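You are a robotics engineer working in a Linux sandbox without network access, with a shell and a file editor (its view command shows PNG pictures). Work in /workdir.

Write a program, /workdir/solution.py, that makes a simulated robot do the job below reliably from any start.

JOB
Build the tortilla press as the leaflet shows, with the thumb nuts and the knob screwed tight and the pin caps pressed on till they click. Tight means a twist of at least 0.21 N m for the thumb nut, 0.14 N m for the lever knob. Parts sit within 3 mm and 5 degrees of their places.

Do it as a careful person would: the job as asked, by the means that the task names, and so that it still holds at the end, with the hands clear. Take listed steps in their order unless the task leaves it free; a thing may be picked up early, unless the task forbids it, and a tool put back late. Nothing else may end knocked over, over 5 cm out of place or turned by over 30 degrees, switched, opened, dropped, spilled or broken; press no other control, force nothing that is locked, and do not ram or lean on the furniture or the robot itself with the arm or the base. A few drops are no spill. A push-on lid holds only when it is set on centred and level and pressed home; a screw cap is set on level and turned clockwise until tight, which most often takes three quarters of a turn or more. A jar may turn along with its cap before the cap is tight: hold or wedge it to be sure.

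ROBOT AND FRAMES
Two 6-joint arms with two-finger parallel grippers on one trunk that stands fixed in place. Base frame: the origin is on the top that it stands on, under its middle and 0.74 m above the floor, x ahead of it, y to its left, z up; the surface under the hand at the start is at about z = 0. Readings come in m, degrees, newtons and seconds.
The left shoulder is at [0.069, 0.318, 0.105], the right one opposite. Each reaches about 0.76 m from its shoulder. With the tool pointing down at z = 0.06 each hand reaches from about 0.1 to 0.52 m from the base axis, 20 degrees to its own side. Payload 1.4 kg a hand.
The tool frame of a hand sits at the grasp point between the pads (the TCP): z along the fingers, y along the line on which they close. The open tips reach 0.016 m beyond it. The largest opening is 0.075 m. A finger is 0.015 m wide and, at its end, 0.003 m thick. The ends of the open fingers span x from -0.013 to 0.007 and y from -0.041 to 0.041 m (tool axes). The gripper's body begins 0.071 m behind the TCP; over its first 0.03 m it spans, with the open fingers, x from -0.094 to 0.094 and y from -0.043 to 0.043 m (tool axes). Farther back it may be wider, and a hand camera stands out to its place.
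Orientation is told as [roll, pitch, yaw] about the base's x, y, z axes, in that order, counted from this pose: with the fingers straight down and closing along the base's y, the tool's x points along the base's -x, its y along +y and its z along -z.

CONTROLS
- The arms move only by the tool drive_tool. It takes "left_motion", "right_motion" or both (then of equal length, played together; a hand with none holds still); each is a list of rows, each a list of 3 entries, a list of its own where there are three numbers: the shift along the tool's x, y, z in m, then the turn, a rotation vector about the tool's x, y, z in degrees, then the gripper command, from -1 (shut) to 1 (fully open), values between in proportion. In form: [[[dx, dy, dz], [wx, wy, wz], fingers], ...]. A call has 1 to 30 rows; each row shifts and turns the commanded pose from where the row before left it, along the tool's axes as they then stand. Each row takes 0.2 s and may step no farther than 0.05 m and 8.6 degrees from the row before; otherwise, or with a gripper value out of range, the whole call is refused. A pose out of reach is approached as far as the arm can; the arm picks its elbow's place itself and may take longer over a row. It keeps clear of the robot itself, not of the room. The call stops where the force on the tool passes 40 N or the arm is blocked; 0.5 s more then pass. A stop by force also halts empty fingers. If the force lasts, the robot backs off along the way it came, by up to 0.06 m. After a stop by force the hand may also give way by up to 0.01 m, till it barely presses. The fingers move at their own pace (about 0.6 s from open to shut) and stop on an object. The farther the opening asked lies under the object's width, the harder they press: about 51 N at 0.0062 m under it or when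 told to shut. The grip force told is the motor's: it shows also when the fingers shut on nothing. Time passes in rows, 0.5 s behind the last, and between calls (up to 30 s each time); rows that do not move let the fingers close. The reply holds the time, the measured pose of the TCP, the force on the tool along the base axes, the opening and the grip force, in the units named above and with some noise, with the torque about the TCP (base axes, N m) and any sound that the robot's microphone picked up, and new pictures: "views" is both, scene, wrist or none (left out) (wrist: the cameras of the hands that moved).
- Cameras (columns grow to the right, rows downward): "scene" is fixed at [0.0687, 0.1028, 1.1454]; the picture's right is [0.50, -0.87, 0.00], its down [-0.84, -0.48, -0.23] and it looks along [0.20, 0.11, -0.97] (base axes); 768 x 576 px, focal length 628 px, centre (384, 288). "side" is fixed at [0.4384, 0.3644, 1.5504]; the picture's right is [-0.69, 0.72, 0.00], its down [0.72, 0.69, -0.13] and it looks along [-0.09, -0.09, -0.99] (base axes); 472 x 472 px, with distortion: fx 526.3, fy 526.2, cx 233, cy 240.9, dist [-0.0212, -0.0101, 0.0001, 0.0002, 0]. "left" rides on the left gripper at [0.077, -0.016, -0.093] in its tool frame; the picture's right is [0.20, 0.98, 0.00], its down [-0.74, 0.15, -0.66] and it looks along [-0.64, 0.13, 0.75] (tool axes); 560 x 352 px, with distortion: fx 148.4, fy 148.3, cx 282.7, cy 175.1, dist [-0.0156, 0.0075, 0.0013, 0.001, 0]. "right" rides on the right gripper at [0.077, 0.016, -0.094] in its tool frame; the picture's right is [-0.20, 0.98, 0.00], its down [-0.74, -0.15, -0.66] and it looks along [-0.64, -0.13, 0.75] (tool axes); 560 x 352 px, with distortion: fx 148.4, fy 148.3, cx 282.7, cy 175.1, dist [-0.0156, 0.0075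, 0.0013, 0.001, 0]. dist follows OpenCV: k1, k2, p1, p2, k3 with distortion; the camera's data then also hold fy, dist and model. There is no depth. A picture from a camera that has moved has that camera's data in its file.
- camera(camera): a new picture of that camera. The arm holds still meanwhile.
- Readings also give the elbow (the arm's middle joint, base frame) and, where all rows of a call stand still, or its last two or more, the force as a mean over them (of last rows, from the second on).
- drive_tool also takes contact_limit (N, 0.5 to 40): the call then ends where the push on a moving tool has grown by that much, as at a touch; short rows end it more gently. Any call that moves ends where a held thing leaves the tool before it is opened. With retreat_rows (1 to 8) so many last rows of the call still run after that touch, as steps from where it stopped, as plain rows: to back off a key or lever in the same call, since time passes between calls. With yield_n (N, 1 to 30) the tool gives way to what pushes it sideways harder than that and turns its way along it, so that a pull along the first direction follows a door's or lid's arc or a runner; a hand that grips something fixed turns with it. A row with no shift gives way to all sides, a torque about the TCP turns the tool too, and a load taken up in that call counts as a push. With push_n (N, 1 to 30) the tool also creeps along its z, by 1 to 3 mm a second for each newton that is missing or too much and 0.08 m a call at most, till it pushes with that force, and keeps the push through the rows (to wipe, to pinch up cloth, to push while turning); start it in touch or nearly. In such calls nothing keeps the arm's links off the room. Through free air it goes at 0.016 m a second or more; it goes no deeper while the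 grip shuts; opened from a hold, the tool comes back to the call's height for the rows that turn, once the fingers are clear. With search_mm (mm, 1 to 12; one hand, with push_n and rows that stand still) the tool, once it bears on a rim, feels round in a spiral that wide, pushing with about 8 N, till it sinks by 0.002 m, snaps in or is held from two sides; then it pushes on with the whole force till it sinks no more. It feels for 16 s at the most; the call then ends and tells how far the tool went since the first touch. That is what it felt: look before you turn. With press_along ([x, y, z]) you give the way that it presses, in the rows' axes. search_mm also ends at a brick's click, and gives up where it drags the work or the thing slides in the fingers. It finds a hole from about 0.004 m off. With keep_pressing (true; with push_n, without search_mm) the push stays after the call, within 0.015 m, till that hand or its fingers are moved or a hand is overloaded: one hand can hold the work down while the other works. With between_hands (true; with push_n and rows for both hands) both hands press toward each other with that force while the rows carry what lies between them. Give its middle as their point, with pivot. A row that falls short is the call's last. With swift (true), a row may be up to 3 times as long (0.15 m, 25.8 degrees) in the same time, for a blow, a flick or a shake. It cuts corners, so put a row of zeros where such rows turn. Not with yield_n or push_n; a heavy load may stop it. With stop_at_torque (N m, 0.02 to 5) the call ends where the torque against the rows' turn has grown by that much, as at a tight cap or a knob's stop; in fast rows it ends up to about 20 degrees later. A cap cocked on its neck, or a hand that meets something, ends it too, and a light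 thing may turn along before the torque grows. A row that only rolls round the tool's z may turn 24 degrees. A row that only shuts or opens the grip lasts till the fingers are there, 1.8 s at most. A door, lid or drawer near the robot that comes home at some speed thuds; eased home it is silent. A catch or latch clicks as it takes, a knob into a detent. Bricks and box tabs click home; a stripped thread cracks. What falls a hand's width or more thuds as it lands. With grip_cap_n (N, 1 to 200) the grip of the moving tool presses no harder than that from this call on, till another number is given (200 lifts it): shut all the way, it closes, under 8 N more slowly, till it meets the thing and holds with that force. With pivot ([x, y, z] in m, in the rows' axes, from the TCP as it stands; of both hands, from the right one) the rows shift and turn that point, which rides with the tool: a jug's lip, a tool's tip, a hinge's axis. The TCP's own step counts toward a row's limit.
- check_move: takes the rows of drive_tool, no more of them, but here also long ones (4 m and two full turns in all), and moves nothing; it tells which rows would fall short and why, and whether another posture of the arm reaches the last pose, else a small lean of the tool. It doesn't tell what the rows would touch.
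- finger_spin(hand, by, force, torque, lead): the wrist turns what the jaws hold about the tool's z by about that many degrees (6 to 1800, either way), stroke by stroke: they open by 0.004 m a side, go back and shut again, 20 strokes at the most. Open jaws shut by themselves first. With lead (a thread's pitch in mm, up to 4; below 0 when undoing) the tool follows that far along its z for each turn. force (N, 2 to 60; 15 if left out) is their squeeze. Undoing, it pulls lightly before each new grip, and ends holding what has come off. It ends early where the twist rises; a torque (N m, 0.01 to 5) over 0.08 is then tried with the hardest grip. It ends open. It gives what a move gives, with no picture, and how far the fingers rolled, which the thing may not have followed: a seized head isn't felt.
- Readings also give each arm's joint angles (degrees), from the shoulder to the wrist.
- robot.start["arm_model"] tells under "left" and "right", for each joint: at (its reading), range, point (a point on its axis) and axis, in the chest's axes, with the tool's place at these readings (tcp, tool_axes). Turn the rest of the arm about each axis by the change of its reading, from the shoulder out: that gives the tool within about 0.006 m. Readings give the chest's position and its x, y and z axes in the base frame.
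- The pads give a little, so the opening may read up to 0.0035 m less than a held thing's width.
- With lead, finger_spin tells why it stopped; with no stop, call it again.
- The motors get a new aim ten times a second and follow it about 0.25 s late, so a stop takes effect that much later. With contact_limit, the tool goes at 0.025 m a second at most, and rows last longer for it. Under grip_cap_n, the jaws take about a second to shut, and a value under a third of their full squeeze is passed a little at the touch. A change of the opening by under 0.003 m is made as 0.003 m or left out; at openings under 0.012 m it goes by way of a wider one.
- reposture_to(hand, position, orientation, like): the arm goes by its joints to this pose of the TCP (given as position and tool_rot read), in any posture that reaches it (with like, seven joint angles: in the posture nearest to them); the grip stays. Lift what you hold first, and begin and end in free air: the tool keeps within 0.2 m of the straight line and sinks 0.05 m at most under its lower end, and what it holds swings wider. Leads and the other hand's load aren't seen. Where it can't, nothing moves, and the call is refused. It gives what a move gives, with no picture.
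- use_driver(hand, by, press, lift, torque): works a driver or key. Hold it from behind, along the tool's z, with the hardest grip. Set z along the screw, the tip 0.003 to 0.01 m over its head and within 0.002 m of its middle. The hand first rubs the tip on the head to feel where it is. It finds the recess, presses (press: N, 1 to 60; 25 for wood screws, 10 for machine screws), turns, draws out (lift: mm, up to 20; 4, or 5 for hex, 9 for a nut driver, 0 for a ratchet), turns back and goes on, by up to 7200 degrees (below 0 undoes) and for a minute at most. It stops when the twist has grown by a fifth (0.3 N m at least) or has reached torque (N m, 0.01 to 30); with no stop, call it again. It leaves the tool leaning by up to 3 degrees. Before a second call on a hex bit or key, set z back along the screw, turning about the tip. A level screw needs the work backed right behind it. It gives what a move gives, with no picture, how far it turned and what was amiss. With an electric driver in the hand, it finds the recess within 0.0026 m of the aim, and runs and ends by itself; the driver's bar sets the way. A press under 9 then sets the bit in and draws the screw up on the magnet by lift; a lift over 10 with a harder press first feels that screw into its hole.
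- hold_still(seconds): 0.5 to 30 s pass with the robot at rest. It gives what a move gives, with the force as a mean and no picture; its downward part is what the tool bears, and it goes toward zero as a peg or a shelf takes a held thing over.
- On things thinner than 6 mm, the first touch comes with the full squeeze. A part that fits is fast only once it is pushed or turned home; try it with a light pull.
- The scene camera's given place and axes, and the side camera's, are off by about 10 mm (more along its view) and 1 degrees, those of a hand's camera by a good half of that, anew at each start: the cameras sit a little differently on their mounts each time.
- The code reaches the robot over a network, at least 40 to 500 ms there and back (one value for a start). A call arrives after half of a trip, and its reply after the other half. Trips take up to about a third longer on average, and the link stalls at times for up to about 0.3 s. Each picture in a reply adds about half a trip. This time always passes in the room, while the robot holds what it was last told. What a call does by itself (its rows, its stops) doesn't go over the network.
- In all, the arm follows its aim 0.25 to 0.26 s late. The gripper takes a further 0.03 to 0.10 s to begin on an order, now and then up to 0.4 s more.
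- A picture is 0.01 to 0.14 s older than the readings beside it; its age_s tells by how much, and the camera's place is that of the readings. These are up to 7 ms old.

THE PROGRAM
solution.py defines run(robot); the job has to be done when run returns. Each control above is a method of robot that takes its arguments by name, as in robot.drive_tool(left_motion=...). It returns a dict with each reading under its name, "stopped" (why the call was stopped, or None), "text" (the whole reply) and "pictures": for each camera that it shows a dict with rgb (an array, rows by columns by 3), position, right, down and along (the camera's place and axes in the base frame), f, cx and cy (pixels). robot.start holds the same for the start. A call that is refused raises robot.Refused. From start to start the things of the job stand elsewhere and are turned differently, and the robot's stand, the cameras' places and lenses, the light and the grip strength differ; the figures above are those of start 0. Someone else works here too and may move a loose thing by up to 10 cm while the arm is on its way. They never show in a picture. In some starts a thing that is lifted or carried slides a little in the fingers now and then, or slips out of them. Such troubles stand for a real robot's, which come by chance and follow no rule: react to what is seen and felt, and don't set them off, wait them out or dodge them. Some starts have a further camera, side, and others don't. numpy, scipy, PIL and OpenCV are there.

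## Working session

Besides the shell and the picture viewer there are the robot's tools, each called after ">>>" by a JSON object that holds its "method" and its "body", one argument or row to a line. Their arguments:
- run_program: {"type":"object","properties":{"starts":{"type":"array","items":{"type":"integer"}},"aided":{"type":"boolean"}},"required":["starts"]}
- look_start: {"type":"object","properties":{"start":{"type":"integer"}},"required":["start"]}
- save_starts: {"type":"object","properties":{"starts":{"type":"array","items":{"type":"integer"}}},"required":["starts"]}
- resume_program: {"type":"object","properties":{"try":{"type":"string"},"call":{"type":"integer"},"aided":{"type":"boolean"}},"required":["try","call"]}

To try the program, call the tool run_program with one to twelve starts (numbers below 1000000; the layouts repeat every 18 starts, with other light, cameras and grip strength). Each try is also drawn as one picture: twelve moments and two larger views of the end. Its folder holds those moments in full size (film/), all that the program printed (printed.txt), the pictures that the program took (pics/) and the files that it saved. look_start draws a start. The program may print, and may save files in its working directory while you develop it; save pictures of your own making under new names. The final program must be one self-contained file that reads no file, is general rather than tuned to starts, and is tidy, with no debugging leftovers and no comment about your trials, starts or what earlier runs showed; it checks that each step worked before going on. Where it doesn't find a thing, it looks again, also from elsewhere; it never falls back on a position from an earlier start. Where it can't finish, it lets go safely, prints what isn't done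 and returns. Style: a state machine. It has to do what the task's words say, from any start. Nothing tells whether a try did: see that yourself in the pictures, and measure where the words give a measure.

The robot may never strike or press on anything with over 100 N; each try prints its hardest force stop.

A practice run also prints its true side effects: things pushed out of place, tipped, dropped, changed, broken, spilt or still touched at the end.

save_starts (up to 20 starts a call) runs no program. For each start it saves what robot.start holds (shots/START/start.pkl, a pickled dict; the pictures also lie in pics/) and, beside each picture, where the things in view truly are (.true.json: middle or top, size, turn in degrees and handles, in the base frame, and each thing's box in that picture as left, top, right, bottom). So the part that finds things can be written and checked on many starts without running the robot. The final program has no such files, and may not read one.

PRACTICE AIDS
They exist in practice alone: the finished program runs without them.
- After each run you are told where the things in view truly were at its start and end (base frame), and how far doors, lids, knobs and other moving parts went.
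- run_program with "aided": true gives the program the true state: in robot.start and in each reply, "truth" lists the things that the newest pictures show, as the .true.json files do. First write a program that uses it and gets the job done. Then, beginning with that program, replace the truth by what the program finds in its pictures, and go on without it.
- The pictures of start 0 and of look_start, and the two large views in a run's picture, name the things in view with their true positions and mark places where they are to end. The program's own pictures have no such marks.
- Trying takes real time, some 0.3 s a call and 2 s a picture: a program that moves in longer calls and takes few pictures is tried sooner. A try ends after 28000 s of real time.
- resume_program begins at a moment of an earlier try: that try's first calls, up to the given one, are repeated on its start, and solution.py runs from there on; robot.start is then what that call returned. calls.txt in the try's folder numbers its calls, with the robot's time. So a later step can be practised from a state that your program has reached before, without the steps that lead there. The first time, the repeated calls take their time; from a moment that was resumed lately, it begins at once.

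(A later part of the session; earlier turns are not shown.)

```bash
cd /workdir; wc -l src/*.py; ls dev
```

```text
   136 src/s01_math.py
   298 src/s02_shapes.py
   231 src/s03_vision.py
   129 src/s04_belief.py
   214 src/s05_arm.py
   177 src/s06_space.py
   137 src/s07_grips.py
   260 src/s08_rig.py
   413 src/s09_search.py
   212 src/s10_plan.py
   186 src/s11_skills.py
   427 src/s12_job.py
  2820 total
build.sh
cams.pkl
cams2.pkl
cams3.pkl
capcrop.py
cmp.py
crop.py
e1.py
e2.py
e2b.py
e3.py
e4.py
e4b.py
e5.py
e6.py
ed.py
exp_base.py
fit.py
geo.py
hook.py
ins.py
kin.py
last.py
lib.py
lib0.py
mem.sh
mon.sh
mounts.pkl
mounts0.pkl
par.json
par0.json
par1.json
par2.json
par_ba.json
par_shapes.py
parts_p.py
plan0.py
replay.py
score.py
scr.py
seg.sh
show.sh
sum.sh
t_78.py
t_80.py
t_80b.py
t_85.py
t_91.py
t_ba.py
t_ba2.py
t_ba_f.py
t_c2.py
t_cam.py
t_cap.py
t_chk.py
t_chk2.py
t_chk3.py
t_chk4.py
t_close.py
t_col.py
t_crop.py
t_crop2.py
t_edge.py
t_edge2.py
t_edge3.py
t_edge4.py
t_edge5.py
t_edge6.py
t_feas.py
t_fing.py
t_gain.py
t_k1.py
t_k2.py
t_kin0.py
t_l.py
t_l2.py
t_lens.py
t_lf.py
t_lv.py
t_m.py
t_m2.py
t_map.py
t_ov.py
t_ov2.py
t_pair.py
t_pick.py
t_pick2.py
t_pin.py
t_pl2.py
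t_pl3.py
t_pl4.py
t_pl5.py
t_plan.py
t_pm.py
t_prof.py
t_res.py
t_rp.py
t_s1.py
t_s2.py
t_s3.py
t_s3b.py
t_s4.py
t_sag.py
t_sep.py
t_stale.py
t_top.py
t_v.py
t_x.py
t_z.py
tr.py
truth.py
viz.py
why.py
x0.py
x1.py
x10.py
x11.py
x12.py
x13.py
x14.py
x15.py
x16.py
x17.py
x2.py
x20.py
x3.py
x4.py
x5.py
x6.py
x7.py
x8.py
x9.py
```

```bash
cd /workdir; cat src/s11*.py src/s12*.py
```

```text
# ---------------------------------------------------------------------------------------------
# Picking, placing, pressing and screwing
# ---------------------------------------------------------------------------------------------

FULL_GRIP, LIGHT_GRIP = 200, {"nut": 25, "knob": 19}
SEATED, TIGHT = 0.17, {"nut": 0.3, "knob": 0.2}
WIGGLE = (0.4, -0.4, 0.4, -0.4, 0.4, -0.4, 0.35, -0.25, 0.12, 0)
LEAD, HARDEST_PUSH = 0.012, 6


class Hands(Planner):
    def drive(self, plans, **options):
        stopped = super().drive(plans, **options)
        for arm in self.arms:
            if arm.held and arm.width < (min(HANDLING[arm.held.kind].widths) - 8) * MM:
                thing = self.unload(arm, None)
                self.forget(thing)
                raise Trouble(f"the {thing.kind} slipped out of the fingers")
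        return stopped

    def feel(self, arm, thing):
        """Checks that the shut fingers have the thing between them."""
        misses = arm.width / MM - np.array(HANDLING[thing.kind].widths)
        if not np.any((misses > -5) & (misses < 3)):
            raise Trouble(f"the fingers closed to {arm.width:.4f} m on the {thing.kind}")

    def unload(self, arm, parent):
        thing, arm.held, arm.joints.load = arm.held, None, []
        thing.hand_to(parent)
        return thing

    def close_in(self, arm, thing, grip, way, distance):
        """From that far off along way, looks once more and brings the open fingers round a thing."""
        self.settle(arm, raised(thing.pose @ grip, 0.8 * distance, way), 2 * MM, tries=2)
        self.look(arm, thing)
        if self.slide(arm, raised(thing.pose @ grip, 0.003, way)):
            raise Trouble(f"the hand met something on its way to the {thing.kind}")
        self.settle(arm, thing.pose @ grip, 1 * MM, tries=3)

    def squeeze(self, arm, thing):
        if self.drive({arm: [(arm.aim, SHUT)] * 2}, grip_cap_n=FULL_GRIP):
            raise Trouble("the fingers were stopped")
        if arm.width < (min(HANDLING[thing.kind].widths) - 12) * MM:
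            self.forget(thing)
        self.feel(arm, thing)

    def grasp(self, arm, thing, grip, way):
        """Takes a thing into the hand, from the hover over it."""
        self.close_in(arm, thing, grip, way, HOVER)
        self.squeeze(arm, thing)
        slip = untwist(inv(arm.hand.pose) @ thing.pose @ grip) * (1, 0, 1, 0, 1, 0)
        thing.put(arm.hand, twist(slip) @ inv(squared(grip)), spread(0.01, 0.01))
        thing.blur(thing.looseness((0.8, 0.3, 0.6), (0.7, 1.5, 0.7), arm.hand.pose @ shift(z=0.008)))
        centre = apply(thing.local, CENTRES_OF_MASS.get(thing.kind, thing.shape.middle))
        arm.held, arm.joints.load = thing, [(6, centre, MASSES[thing.kind] * GRAVITY)]

    def take_hold(self, arm, thing, grip):
        """Grips a pin's head or a cap where it sits."""
        way = -(thing.pose @ grip)[:3, 2]
        thing.blur(spread((0.3, 3, 0.3), (0.5, 5, 0.5)))
        self.travel(arm, self.reach(arm, raised(thing.pose @ grip, HOVER, way)), HANDLING[thing.kind].width + WIDE)
        self.look(arm, thing, thing.parent)
        self.close_in(arm, thing, grip, way, HOVER)
        self.squeeze(arm, thing)

    def let_go(self, arm, parent=None):
        """Eases off and opens the fingers a little."""
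        if arm.held:
            self.unload(arm, parent)
        plan = self.rows_through(arm, [arm.q], 0.01)
        aim = plan[-1][0]
        self.drive({arm: plan + [(aim, arm.opening)] + [(aim, min(arm.width + NARROW + 1 * MM, FULL_OPENING))] * 2})

    def draw_off(self, arm, way):
        """Moves straight out along way or, where that is cramped, along the way with the most room."""
        aside = [unit(ring(disc(1, corners=8), slope)) for slope in (1, 0.15)]
        ways = np.vstack([way, Z, -arm.hand.pose[:3, 2], *aside])
        poses = raised(arm.hand.pose, np.linspace(0, HOVER, 8)[1:], ways[:, None])
        qs = arm.solve(poses)
        reached = np.cumprod(arm.slack(qs) > 0, 1) > 0
        scores = np.full(reached.shape, -1 * MM)
        scores[reached] = np.minimum(self.space(arm).clearance(qs[reached]), 2 * MM)
        best = (scores.sum(1) + 6 * MM * (np.arange(len(ways)) == 0)).argmax()
        if reached[best, 0] and self.slide(arm, poses[best][reached[best]][-1]):
            raise Trouble(f"the {arm.name} hand did not come free")

    def holding_at(self, arm, T):
        return T @ inv(arm.held.local)

    def align(self, arm, viewers, anchor, seat, *guides):
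        """Looks and corrects until the held part stands at seat in anchor's frame."""
        for _ in range(4):
            for viewer in viewers:
                self.look(viewer, arm.held, anchor, *guides)
            T = self.holding_at(arm, anchor.pose @ seat)
            if self.miss(arm, T) < 0.7 * MM:
                return
            self.settle(arm, T, 0.7 * MM, tries=3)

    def wiggle_to(self, arm, T, push=None):
        """Goes over to a pose near by under a fading wiggle; may push with a force as well."""
        q = self.reach(arm, T)
        shares = np.minimum(np.arange(1, len(WIGGLE) + 1) / 6, 1)
        aims = arm.aim + np.outer(shares, arm.command(q, push) - arm.aim) + np.outer(WIGGLE, quiet_dither(q))
        return self.drive({arm: [(aim, arm.opening) for aim in aims]})

    def short_of(self, arm, T, way):
        """How far the held part's keys have yet to go along way until the hand is at T."""
        keys = apply(arm.held.local, HANDLING[arm.held.kind].keys)
        return ((apply(T, keys) - apply(arm.hand.pose, keys)) @ way).max()

    def work_in(self, arm, T, way, rim):
        """Works the held part along way until the hand is at T; tells how far short it stays.

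        Stuck on the rim, which lies that far before T, it taps round about; past it, it pushes harder.
        What the other hand gives way, if it holds the counterpart, is not counted as gained.
        """
        other, key = self.other(arm), apply(arm.held.local, HANDLING[arm.held.kind].keys[0])
        taps, stood = list(T @ arm.held.local @ TAPS[arm.held.kind] @ inv(arm.held.local)), other.hand.pose

        def still_to_go():
            return self.short_of(arm, T, way) + (other.hand.pose - stood)[:3, 3] @ way

        force, short = 0.0, still_to_go()
        while short > 1 * MM:
            aimed = max(short - LEAD, 0 if arm.held.kind in SWIVELLING else -0.002)
            if self.wiggle_to(arm, raised(T, aimed, -way), force * way):
                break
            before, short = short, still_to_go()
            on_rim = short > rim - max(0.0025, rim / 7)
            if before - short > 0.003 and short - aimed < 0.0055:
                force = max(force - 1, 0)
            elif short < 0.0025 or (on_rim and not taps) or (force == HARDEST_PUSH and before - short < 1 * MM):
                break
            elif on_rim:
                lag = apply(T, key) - apply(arm.hand.pose, key)
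                T, force = raised(taps.pop(0), 0.6, np.clip(lag - way * (lag @ way), -0.003, 0.003)), 0.0
                self.wiggle_to(arm, raised(T, max(rim, short) + 0.003, -way))
                short = still_to_go()
            else:
                force = min(force + 1.5, HARDEST_PUSH)
        return short

    def press_together(self, pushes):
        """Pushes each hand along its way, harder and harder, until a snap is heard."""
        postures, snaps = {arm: arm.q for arm in pushes}, self.snaps

        def lean_in(force, rows):
            aims = {arm: arm.command(postures[arm], way * force) for arm, way in pushes.items()}
            rows = max(rows, *(int(np.abs(aims[arm] - arm.aim).sum() / 6) + 1 for arm in pushes))
            shares = np.r_[np.arange(1, rows + 1) / rows, 1, 1]
            return self.drive({arm: [(arm.aim + (aims[arm] - arm.aim) * share, arm.opening) for share in shares]
                               for arm in pushes})

        for force in (5, 10, 13, 15, 17, 19, 21):
            if lean_in(force, 4) or self.snaps > snaps:
                break
        lean_in(0, 8)

    def swing(self, arm, axis, grip, start, end, stride):
        """The aims that turn the hand about the z of axis from one angle to another."""
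        angles = np.linspace(start, end, 1 + max(1, int(np.ceil(abs(end - start) / stride))))[1:]
        return [arm.command(q) for q in self.reach(arm, axis @ turn(2, angles) @ grip)]

    def stroke(self, arm, thing, axis, grip, sweep, slowly):
        """Grips and turns clockwise; tells whether the torque rose, and the pose that it turned axis to.

        A quick stroke grips so lightly that the fingers slip before the thread can strip.
        """
        if slowly:
            sweep, stride, options = min(sweep, 56), 2, dict(stop_at_torque=TIGHT[thing.kind], grip_cap_n=FULL_GRIP)
        else:
            stride, options = 15, dict(stop_at_torque=SEATED, grip_cap_n=LIGHT_GRIP[thing.kind], swift=True)
        aims = [arm.aim] + self.swing(arm, axis, grip, 0, -sweep, stride)
        stopped = self.drive({arm: [(aim, SHUT) for aim in aims]}, **options)
        self.feel(arm, thing)
        return "torque" in (stopped or ""), inv(axis) @ arm.hand.pose @ inv(grip)

    def swing_back(self, arm, thing, axis, grip, angle, lead):
        """Opens and turns back, aiming ahead by lead for the joints' friction; gives the lead for next time."""
        aims = [arm.aim] * 2 + [aim + lead for aim in self.swing(arm, axis, grip, -angle, 0, 18)]
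        if self.drive({arm: [(aim, HANDLING[thing.kind].width + WIDE) for aim in aims]}, swift=True):
            raise Trouble(f"the hand met something round the {thing.kind}")
        return np.clip(lead + 0.7 * (self.reach(arm, axis @ grip) - arm.q), -STICTION, STICTION)


# ---------------------------------------------------------------------------------------------
# Fitting the parts to the press
# ---------------------------------------------------------------------------------------------

THREAD_RUN, THREAD_PITCH = 0.006, 0.001
SNAP_RUN, PIN_PLAY = 0.0036, 0.0026


def thread_of(kind):
    """How far over its seat a part comes to rest before it is screwed down."""
    return THREAD_RUN if kind in SCREWED else 0.0


def sits(thing, T, above=0.0):
    """Whether a part is believed to be at T, or up to that far before it."""
    how = HANDLING[thing.kind]
    keys = how.keys[:1] if thing.kind in SWIVELLING else how.keys
    misses = apply(inv(T) @ thing.pose, keys) - keys
    along = misses @ how.way
    return along.max() < above + 0.0035 and norm(misses - np.outer(along, how.way)).max() < 0.006


class Fitter(Hands):
    """fitted holds the parts on the press by their step's name, and done counts the finished steps."""

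    def __init__(self, robot):
        super().__init__(robot)
        self.base = next(thing for thing in self.missing if thing.kind == "base")
        self.fitted, self.done = {"base": self.base}, 0

    @property
    def step(self):
        return LEAFLET[min(self.done, len(LEAFLET) - 1)]

    @property
    def anchor(self):
        return self.fitted[self.step.anchor]

    @property
    def pin(self):
        """The pin that this step's cap goes on."""
        return self.fitted[self.step.name.replace("cap", "pin")] if self.step.kind == "cap" else None

    def loose(self, kind):
        return [thing for thing in self.things if thing.kind == kind and thing.parent is None]

    def forget(self, thing):
        """A part that has gone from the press has to be fitted anew; the plate and the lever cannot go."""
        if thing.kind in SWIVELLING and thing in self.fitted.values():
            return thing.hand_to(self.base)
        super().forget(thing)
        for number, step in enumerate(LEAFLET):
            if self.fitted.get(step.name) is thing:
                del self.fitted[step.name]
                self.done = min(self.done, number)
        if thing is self.base:
            raise Trouble("the base is not where it was")

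    def nudge(self, mm, *parts):
        """Allows that the base has been pushed, and those of parts that can swing swung, by about that much."""
        self.base.blur(self.base.looseness((mm, mm, 0.01), (0.01, 0.01, mm / 3)))
        for part in parts:
            if part.kind in SWIVELLING:
                pivot = part.pose @ shift(*HANDLING[part.kind].keys[0])
                part.blur(part.looseness((mm / 3, mm / 3, 0.01), (0.01, 0.01, 0.6 * mm), pivot))

    def seat_near(self, T):
        """Of the like seats of this step's part on its anchor, the one that is turned most as T."""
        seats = self.step.seat @ HANDLING[self.step.kind].seat_turns
        return min(seats, key=lambda seat: apart(self.anchor.pose @ seat, T)[1])

    def square_up(self, thing):
        """Of a thing's like turns, counts from the one that stands upright and faces like the base."""
        turns = HANDLING[thing.kind].turns
        poses = inv(self.base.pose) @ thing.pose @ turns
        thing.rebase(turns[(2 * poses[:, 2, 2] + poses[:, 0, 0]).argmax()])

    def insert(self, arm, anchor, seat, travel):
        """Moves the held part from that far off to its seat on anchor; tells which hands looked on."""
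        thing, how, other = arm.held, HANDLING[arm.held.kind], self.other(arm)
        run, guides, viewers = thread_of(thing.kind), [self.base], [arm]
        if thing.kind == "cap":
            run, guides, viewers = SNAP_RUN, [self.base, self.pin], [other, arm]
        hover, rest = raised(seat, travel, how.way), raised(seat, run, how.way)
        for attempt in range(3):
            if thing.kind in WATCHED or (attempt and thing.kind != "cap"):
                postures = self.line(arm, self.holding_at(arm, anchor.pose @ rest))
                if self.watch(other, thing, self.base, postures=postures):
                    viewers = [other, arm]
            self.nudge(1, anchor)
            self.align(arm, viewers, anchor, hover, *guides)
            short = self.work_in(arm, self.holding_at(arm, anchor.pose @ rest), -anchor.pose[:3, :3] @ how.way,
                                 travel - CLEARANCE - run)
            if short < 0.0035 and how.way is not Z:
                return viewers
            for viewer in viewers:
                self.look(viewer, thing, self.base)
            droop = 0.0035 * (thing.kind in SWIVELLING)
            if short < 0.0035 + droop and sits(thing, anchor.pose @ rest, droop):
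                return viewers
            self.slide(arm, self.holding_at(arm, anchor.pose @ hover), 0.005)
        raise Trouble(f"the {thing.kind} does not go into its place")

    def leave(self, arm, anchor):
        """Lets go of a part that is now on the press."""
        thing = arm.held
        self.let_go(arm, anchor if anchor.kind in SWIVELLING else self.base)
        self.square_up(thing)
        self.nudge(0.3)
        thing.blur(thing.looseness(0.7, 0.5))
        self.draw_off(arm, Z if HANDLING[thing.kind].way is Z else -arm.hand.pose[:3, 2])

    def take_again(self, thing, anchor, seat, travel):
        """Grips a part that is on the press and moves it to seat; tells which hands looked on."""
        _, arm, _, grip, way, *_ = self.plan_regrip(thing)
        self.park(self.other(arm))
        self.travel(arm, self.reach(arm, raised(thing.pose @ grip, HOVER, way)), HANDLING[thing.kind].width + WIDE)
        self.look(arm, thing, self.base)
        self.grasp(arm, thing, grip, way)
        viewers = self.insert(arm, anchor, seat, travel)
        self.leave(arm, anchor)
        return viewers

    def check_seat(self, viewers, height):
        """Looks whether this step's part sits that high over its seat; if so, believes its fit."""
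        thing, anchor = self.fitted[self.step.name], self.anchor
        for viewer in viewers:
            self.look(viewer, thing, thing.parent, self.base)
        place = anchor.pose @ raised(self.seat_near(thing.pose), height)
        if sits(thing, place):
            offset, information = untwist(inv(thing.pose) @ place), np.linalg.inv(spread(*PLAY[thing.kind]))
            self.belief.absorb(anchor, thing, Fit(offset, information, information @ offset, 1, 1))

    def thread_left(self, thing):
        return np.clip((inv(self.anchor.pose @ self.step.seat) @ thing.pose)[2, 3], 0, THREAD_RUN)

    def screw(self, thing, arm, axis, grip, sweep):
        """Screws a part down about axis, given on the anchor, till slow strokes cannot turn it."""
        slowly, stuck, lead = False, 0, np.zeros(6)
        for _ in range(int(3000 / sweep) + 12):
            T = raised(self.anchor.pose @ axis, self.thread_left(thing) - 0.5 * MM)
            self.settle(arm, T @ grip, 1.5 * MM, tries=2)
            resisted, turned = self.stroke(arm, thing, T, grip, sweep, slowly)
            angle = (30 - heading(turned)) % 360 - 30
            thing.local = thing.local @ shift(z=-min(angle / 360 * THREAD_PITCH, self.thread_left(thing)))
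            stuck = stuck + 1 if slowly and resisted and angle < 12 else 0
            if stuck >= (1 if self.thread_left(thing) < THREAD_PITCH else 3):
                return
            slowly, lead = resisted, self.swing_back(arm, thing, T, grip, angle, lead)
            if norm(turned[:2, 3]) > 0.0025:
                self.nudge(1.5, self.anchor)
                self.look(arm, thing, self.anchor, self.base)
        raise Trouble(f"the {thing.kind} does not get tight")

    def steady_pin(self, arm, T):
        """Has the other hand hold the pin's head against the bracket, clear of this hand at T."""
        holds, costs = self.rate_pairs(arm, T[None], self.pin)
        if not np.isfinite(costs).any():
            raise Trouble("the other hand cannot hold the pin")
        other, hold = self.other(arm), holds[costs.argmin()]
        if not np.isfinite(self.space(other, without=[self.pin]).rate(hold, -hold[:3, 2], HOVER)):
            self.park(arm)
        self.take_hold(other, self.pin, inv(self.pin.pose) @ hold)
        way = -self.anchor.pose[:3, 1]
        self.wiggle_to(other, raised(other.hand.pose, 0.002, way), 3.5 * way)

    def press_cap(self, arm):
        """Presses the cap and its pin together, lets go of the pin and sets the cap against the bracket."""
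        other, way = self.other(arm), self.anchor.pose[:3, 1]
        self.press_together({arm: way, other: -way})
        self.nudge(2)
        self.let_go(other)
        self.draw_off(other, -other.hand.pose[:3, 2])
        if self.snaps:
            self.wiggle_to(arm, raised(arm.hand.pose, PIN_PLAY, way), 2 * way)
            self.pin.local = self.pin.local @ shift(y=PIN_PLAY)


# ---------------------------------------------------------------------------------------------
# The job as a state machine: each state returns the next one
# ---------------------------------------------------------------------------------------------

ATTEMPTS_A_STEP = 20
STRAIGHT, STRAIGHT_ENOUGH = 0.0012, 0.0025


class Job(Fitter):
    def __init__(self, robot):
        super().__init__(robot)
        self.attempts, self.tight, self.move = 0, False, None

    def run(self, state):
        while state:
            try:
                state = state()
            except (Trouble, np.linalg.LinAlgError) as trouble:
                print(f"{self.step.name}: {trouble}")
                for arm in self.arms:
                    arm.mishaps.append(arm.hand.pose)
                self.attempts += 1
                state = self.recover
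            if self.attempts > ATTEMPTS_A_STEP:
                state = self.give_up()

    def survey(self):
        """Finds the parts and measures them from close by."""
        for arm in self.arms:
            self.wrist_picture(arm)
        self.tour(lambda: self.missing)
        for arm in self.arms:
            self.base.seen_close = False
            self.inspect(self.base, [arm])
        if self.base in self.missing:
            raise Trouble("the base is not to be found")
        for thing in sorted(self.things, key=lambda thing: -thing.centre[1]):
            if thing.kind != "leaflet" and thing.parent is None:
                self.inspect(thing, self.nearest_arms(thing))
        return self.next_step

    def next_step(self):
        """Picks the state that takes the present step further."""
        if self.done == len(LEAFLET):
            return self.finish
        if self.base in self.missing:
            return self.survey
        thing = self.fitted.get(self.step.name)
        if thing is None:
            return self.review if self.step.kind == "pin" else self.choose
        if thing.kind == "cap":
            return self.review if self.snaps else self.press
        if self.tight:
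            return self.review if thing.kind == "knob" else self.tick_off
        if not sits(thing, self.anchor.pose @ self.seat_near(thing.pose), thread_of(thing.kind)):
            return self.refit
        return self.tighten if thing.kind in SCREWED else self.tick_off

    def tick_off(self):
        print(f"{self.step.name}: done")
        self.done += 1
        self.attempts, self.snaps, self.tight = 0, 0, False
        for arm in self.arms:
            arm.mishaps.clear()
        return self.next_step

    def choose(self):
        """Looks for this step's part and plans its move."""
        kind = self.step.kind
        self.attempts += 1
        self.scan_with("scene")
        self.seek(kind, lambda: not self.loose(kind))
        for thing in self.loose(kind):
            self.inspect(thing, self.nearest_arms(thing))
        if not self.loose(kind):
            self.attempts += 6
            raise Trouble(f"no {kind} is to be found")
        self.move = self.plan_move(self.loose(kind), self.anchor.pose @ self.step.seat, self.pin)
        return self.fetch

    def fetch(self):
        """Picks the part up, unless it or its neighbours turn out to lie elsewhere."""
        _, arm, thing, grip, way, *_ = self.move
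        opening, expected, missing = HANDLING[thing.kind].width + WIDE, thing.pose, len(self.missing)
        self.park(self.other(arm))
        self.travel(arm, self.reach(arm, raised(thing.pose @ grip, HOVER, way)), opening)
        if not self.look(arm, thing, others=5):
            arm.mishaps.append(thing.pose @ grip)
            if thing in self.things:
                self.forget(thing)
        if len(self.missing) > missing:
            self.scan_with(arm)
            return self.choose
        distance, angle = apart(expected, thing.pose)
        room = self.space(arm, opening, [thing]).rate(thing.pose @ grip, way, HOVER)
        if distance > 0.008 or angle > 6 or not np.isfinite(room):
            return self.choose
        self.grasp(arm, thing, grip, way)
        self.draw_off(arm, way)
        self.look(arm, thing)
        return self.set_down if self.move.is_relay else self.fit

    def set_down(self):
        """Puts the held part on the table."""
        _, arm, thing, _, _, place, _ = self.move
        self.travel(arm, self.reach(arm, self.holding_at(arm, raised(place, 0.02))))
        self.look(arm, thing, others=4)
        self.settle(arm, self.holding_at(arm, raised(place, 0.012)), 2 * MM, tries=2)
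        self.wiggle_to(arm, self.holding_at(arm, raised(place, -0.002)))
        if self.short_of(arm, self.holding_at(arm, place), -Z) > 0.005:
            raise Trouble(f"something is in the way under the {thing.kind}")
        self.let_go(arm)
        self.square_up(thing)
        lying = GUISES[thing.kind].lying
        thing.put(None, shift(*thing.pose[:2, 3]) @ turn(2, heading(thing.pose)) @ lying, spread(0.01, 0.01))
        thing.blur(thing.looseness((3, 3, 0.15), (0.05, 0.05, 2)))
        self.draw_off(arm, Z)
        self.look(arm, thing)
        return self.next_step

    def fit(self):
        """Brings the held part to its seat; a cap is pressed on at once."""
        _, arm, thing, _, _, place, _ = self.move
        how, anchor, seat = HANDLING[thing.kind], self.anchor, self.seat_near(place)
        if self.pin:
            self.steady_pin(arm, self.holding_at(arm, anchor.pose @ seat))
        self.travel(arm, self.reach(arm, self.holding_at(arm, anchor.pose @ raised(seat, how.travel, how.way))))
        viewers = self.insert(arm, anchor, seat, how.travel)
        self.fitted[self.step.name] = thing
        if self.pin:
            self.press_cap(arm)
        self.leave(arm, anchor)
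        self.check_seat(viewers, thread_of(thing.kind))
        return self.next_step

    def refit(self):
        """Takes a part again that has not stayed in its place."""
        thing = self.fitted[self.step.name]
        self.attempts += 1
        viewers = self.take_again(thing, self.anchor, self.seat_near(thing.pose), HANDLING[thing.kind].travel)
        self.check_seat(viewers, thread_of(thing.kind))
        return self.next_step

    def tighten(self):
        """Screws down a nut or the knob that stands on its thread."""
        thing, anchor = self.fitted[self.step.name], self.anchor
        _, arm, axis, grip, sweep = self.plan_strokes(thing, anchor.pose @ self.step.seat)
        start = raised(axis, self.thread_left(thing)) @ grip
        axis, first_grip = inv(anchor.pose) @ axis, inv(thing.pose) @ start
        self.park(self.other(arm))
        self.travel(arm, self.reach(arm, raised(start, 0.02)), HANDLING[thing.kind].width + WIDE)
        seen = self.look(arm, thing, anchor, self.base)
        self.close_in(arm, thing, first_grip, Z, 0.02)
        if not seen:
            self.squeeze(arm, thing)
        self.screw(thing, arm, axis, grip, sweep)
        self.tight = True
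        self.let_go(arm)
        thing.blur(thing.looseness((0.3, 0.3, 3), 0.3))
        self.nudge(2, anchor)
        self.draw_off(arm, Z)
        self.check_seat([arm], 0)
        if not sits(thing, anchor.pose @ self.seat_near(thing.pose)):
            self.tight = False
            raise Trouble(f"the {thing.kind} has jammed over its seat")
        return self.next_step

    def press(self):
        """Takes a loose cap and its pin anew, with the stiffest holds, and presses them together."""
        cap = self.fitted[self.step.name]
        arm = min(self.arms, key=lambda arm: arm.side * self.anchor.pose[1, 1])
        poses, costs = self.rate_holds(arm, cap)
        costs = costs + self.rate_pairs(arm, poses, self.pin)[1].min(0, initial=np.inf)
        if not np.isfinite(costs).any():
            raise Trouble("the hands cannot hold the cap and its pin")
        self.park(arm)
        self.steady_pin(arm, poses[costs.argmin()])
        self.take_hold(arm, cap, inv(cap.pose) @ poses[costs.argmin()])
        self.press_cap(arm)
        self.let_go(arm)
        self.draw_off(arm, -arm.hand.pose[:3, 2])
        if not self.snaps:
            raise Trouble("the cap does not click")
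        return self.next_step

    def review(self):
        """Sets the plate or the lever right: its hole before the pin goes in, and its free end afterwards."""
        step = [step for step in LEAFLET[:self.done] if step.kind in SWIVELLING][-1]
        thing, (pivot, end), pinned = self.fitted[step.name], HANDLING[step.kind].keys, self.step.kind != "pin"
        self.nudge(2.5, thing)
        thing.blur(thing.looseness((0.01 if pinned else 2, 0.01, 0.01), 0.01))
        seen = False
        for arm in self.arms:
            self.watch(arm, thing, self.base, key=int(pinned))
            seen |= self.look(arm, thing, self.base)
        if not seen:
            raise Trouble(f"the {thing.kind} is not to be seen")
        seat = inv(self.base.pose) @ thing.pose
        (along, _, _), (_, aside, _) = apply(inv(step.seat) @ seat, (pivot, end)) - (pivot, end)
        if abs(aside if pinned else along) < min(STRAIGHT * (1 + self.attempts / 8), STRAIGHT_ENOUGH):
            return self.tick_off if pinned else self.choose
        self.attempts += 2
        swing = shift(*pivot) @ turn(2, aside / (pivot - end)[0] / DEG) @ shift(*-pivot)
        self.take_again(thing, self.base, seat @ swing if pinned else step.seat, 0.002)
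        return self.review

    def recover(self):
        """Frees both hands, putting down what they carry."""
        self.nudge(2)
        for arm in self.arms:
            if arm.opening == SHUT and arm.held in (None, *self.fitted.values()):
                self.let_go(arm, self.anchor if arm.held and arm.held.kind in ("pad", "knob") else self.base)
                self.draw_off(arm, -arm.hand.pose[:3, 2])
        for arm in self.arms + self.arms[:1]:
            with suppress(Trouble):
                if not arm.held:
                    self.park(arm)
        for arm in self.arms:
            if arm.held:
                self.set_fingers(arm, SHUT)
                self.look(arm, arm.held)
                self.scan_with("scene")
                self.move = self.plan_set_down(arm)
                return self.set_down
        return self.next_step

    def finish(self):
        for arm in self.arms:
            self.park(arm)
        print("The tortilla press is built.")

    def give_up(self):
        """Puts down what the hands hold and draws them back."""
        for arm in self.arms:
            with suppress(Trouble):
                if arm.held not in (None, *self.fitted.values()):
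                    self.move = self.plan_set_down(arm)
                    self.set_down()
            with suppress(Trouble):
                if arm.opening == SHUT:
                    self.let_go(arm)
                    self.draw_off(arm, Z)
                self.park(arm)
        print("Not done:", ", ".join(step.name for step in LEAFLET[self.done:]) or "drawing the hands back")


def run(robot):
    job = Job(robot)
    job.run(job.survey)
```

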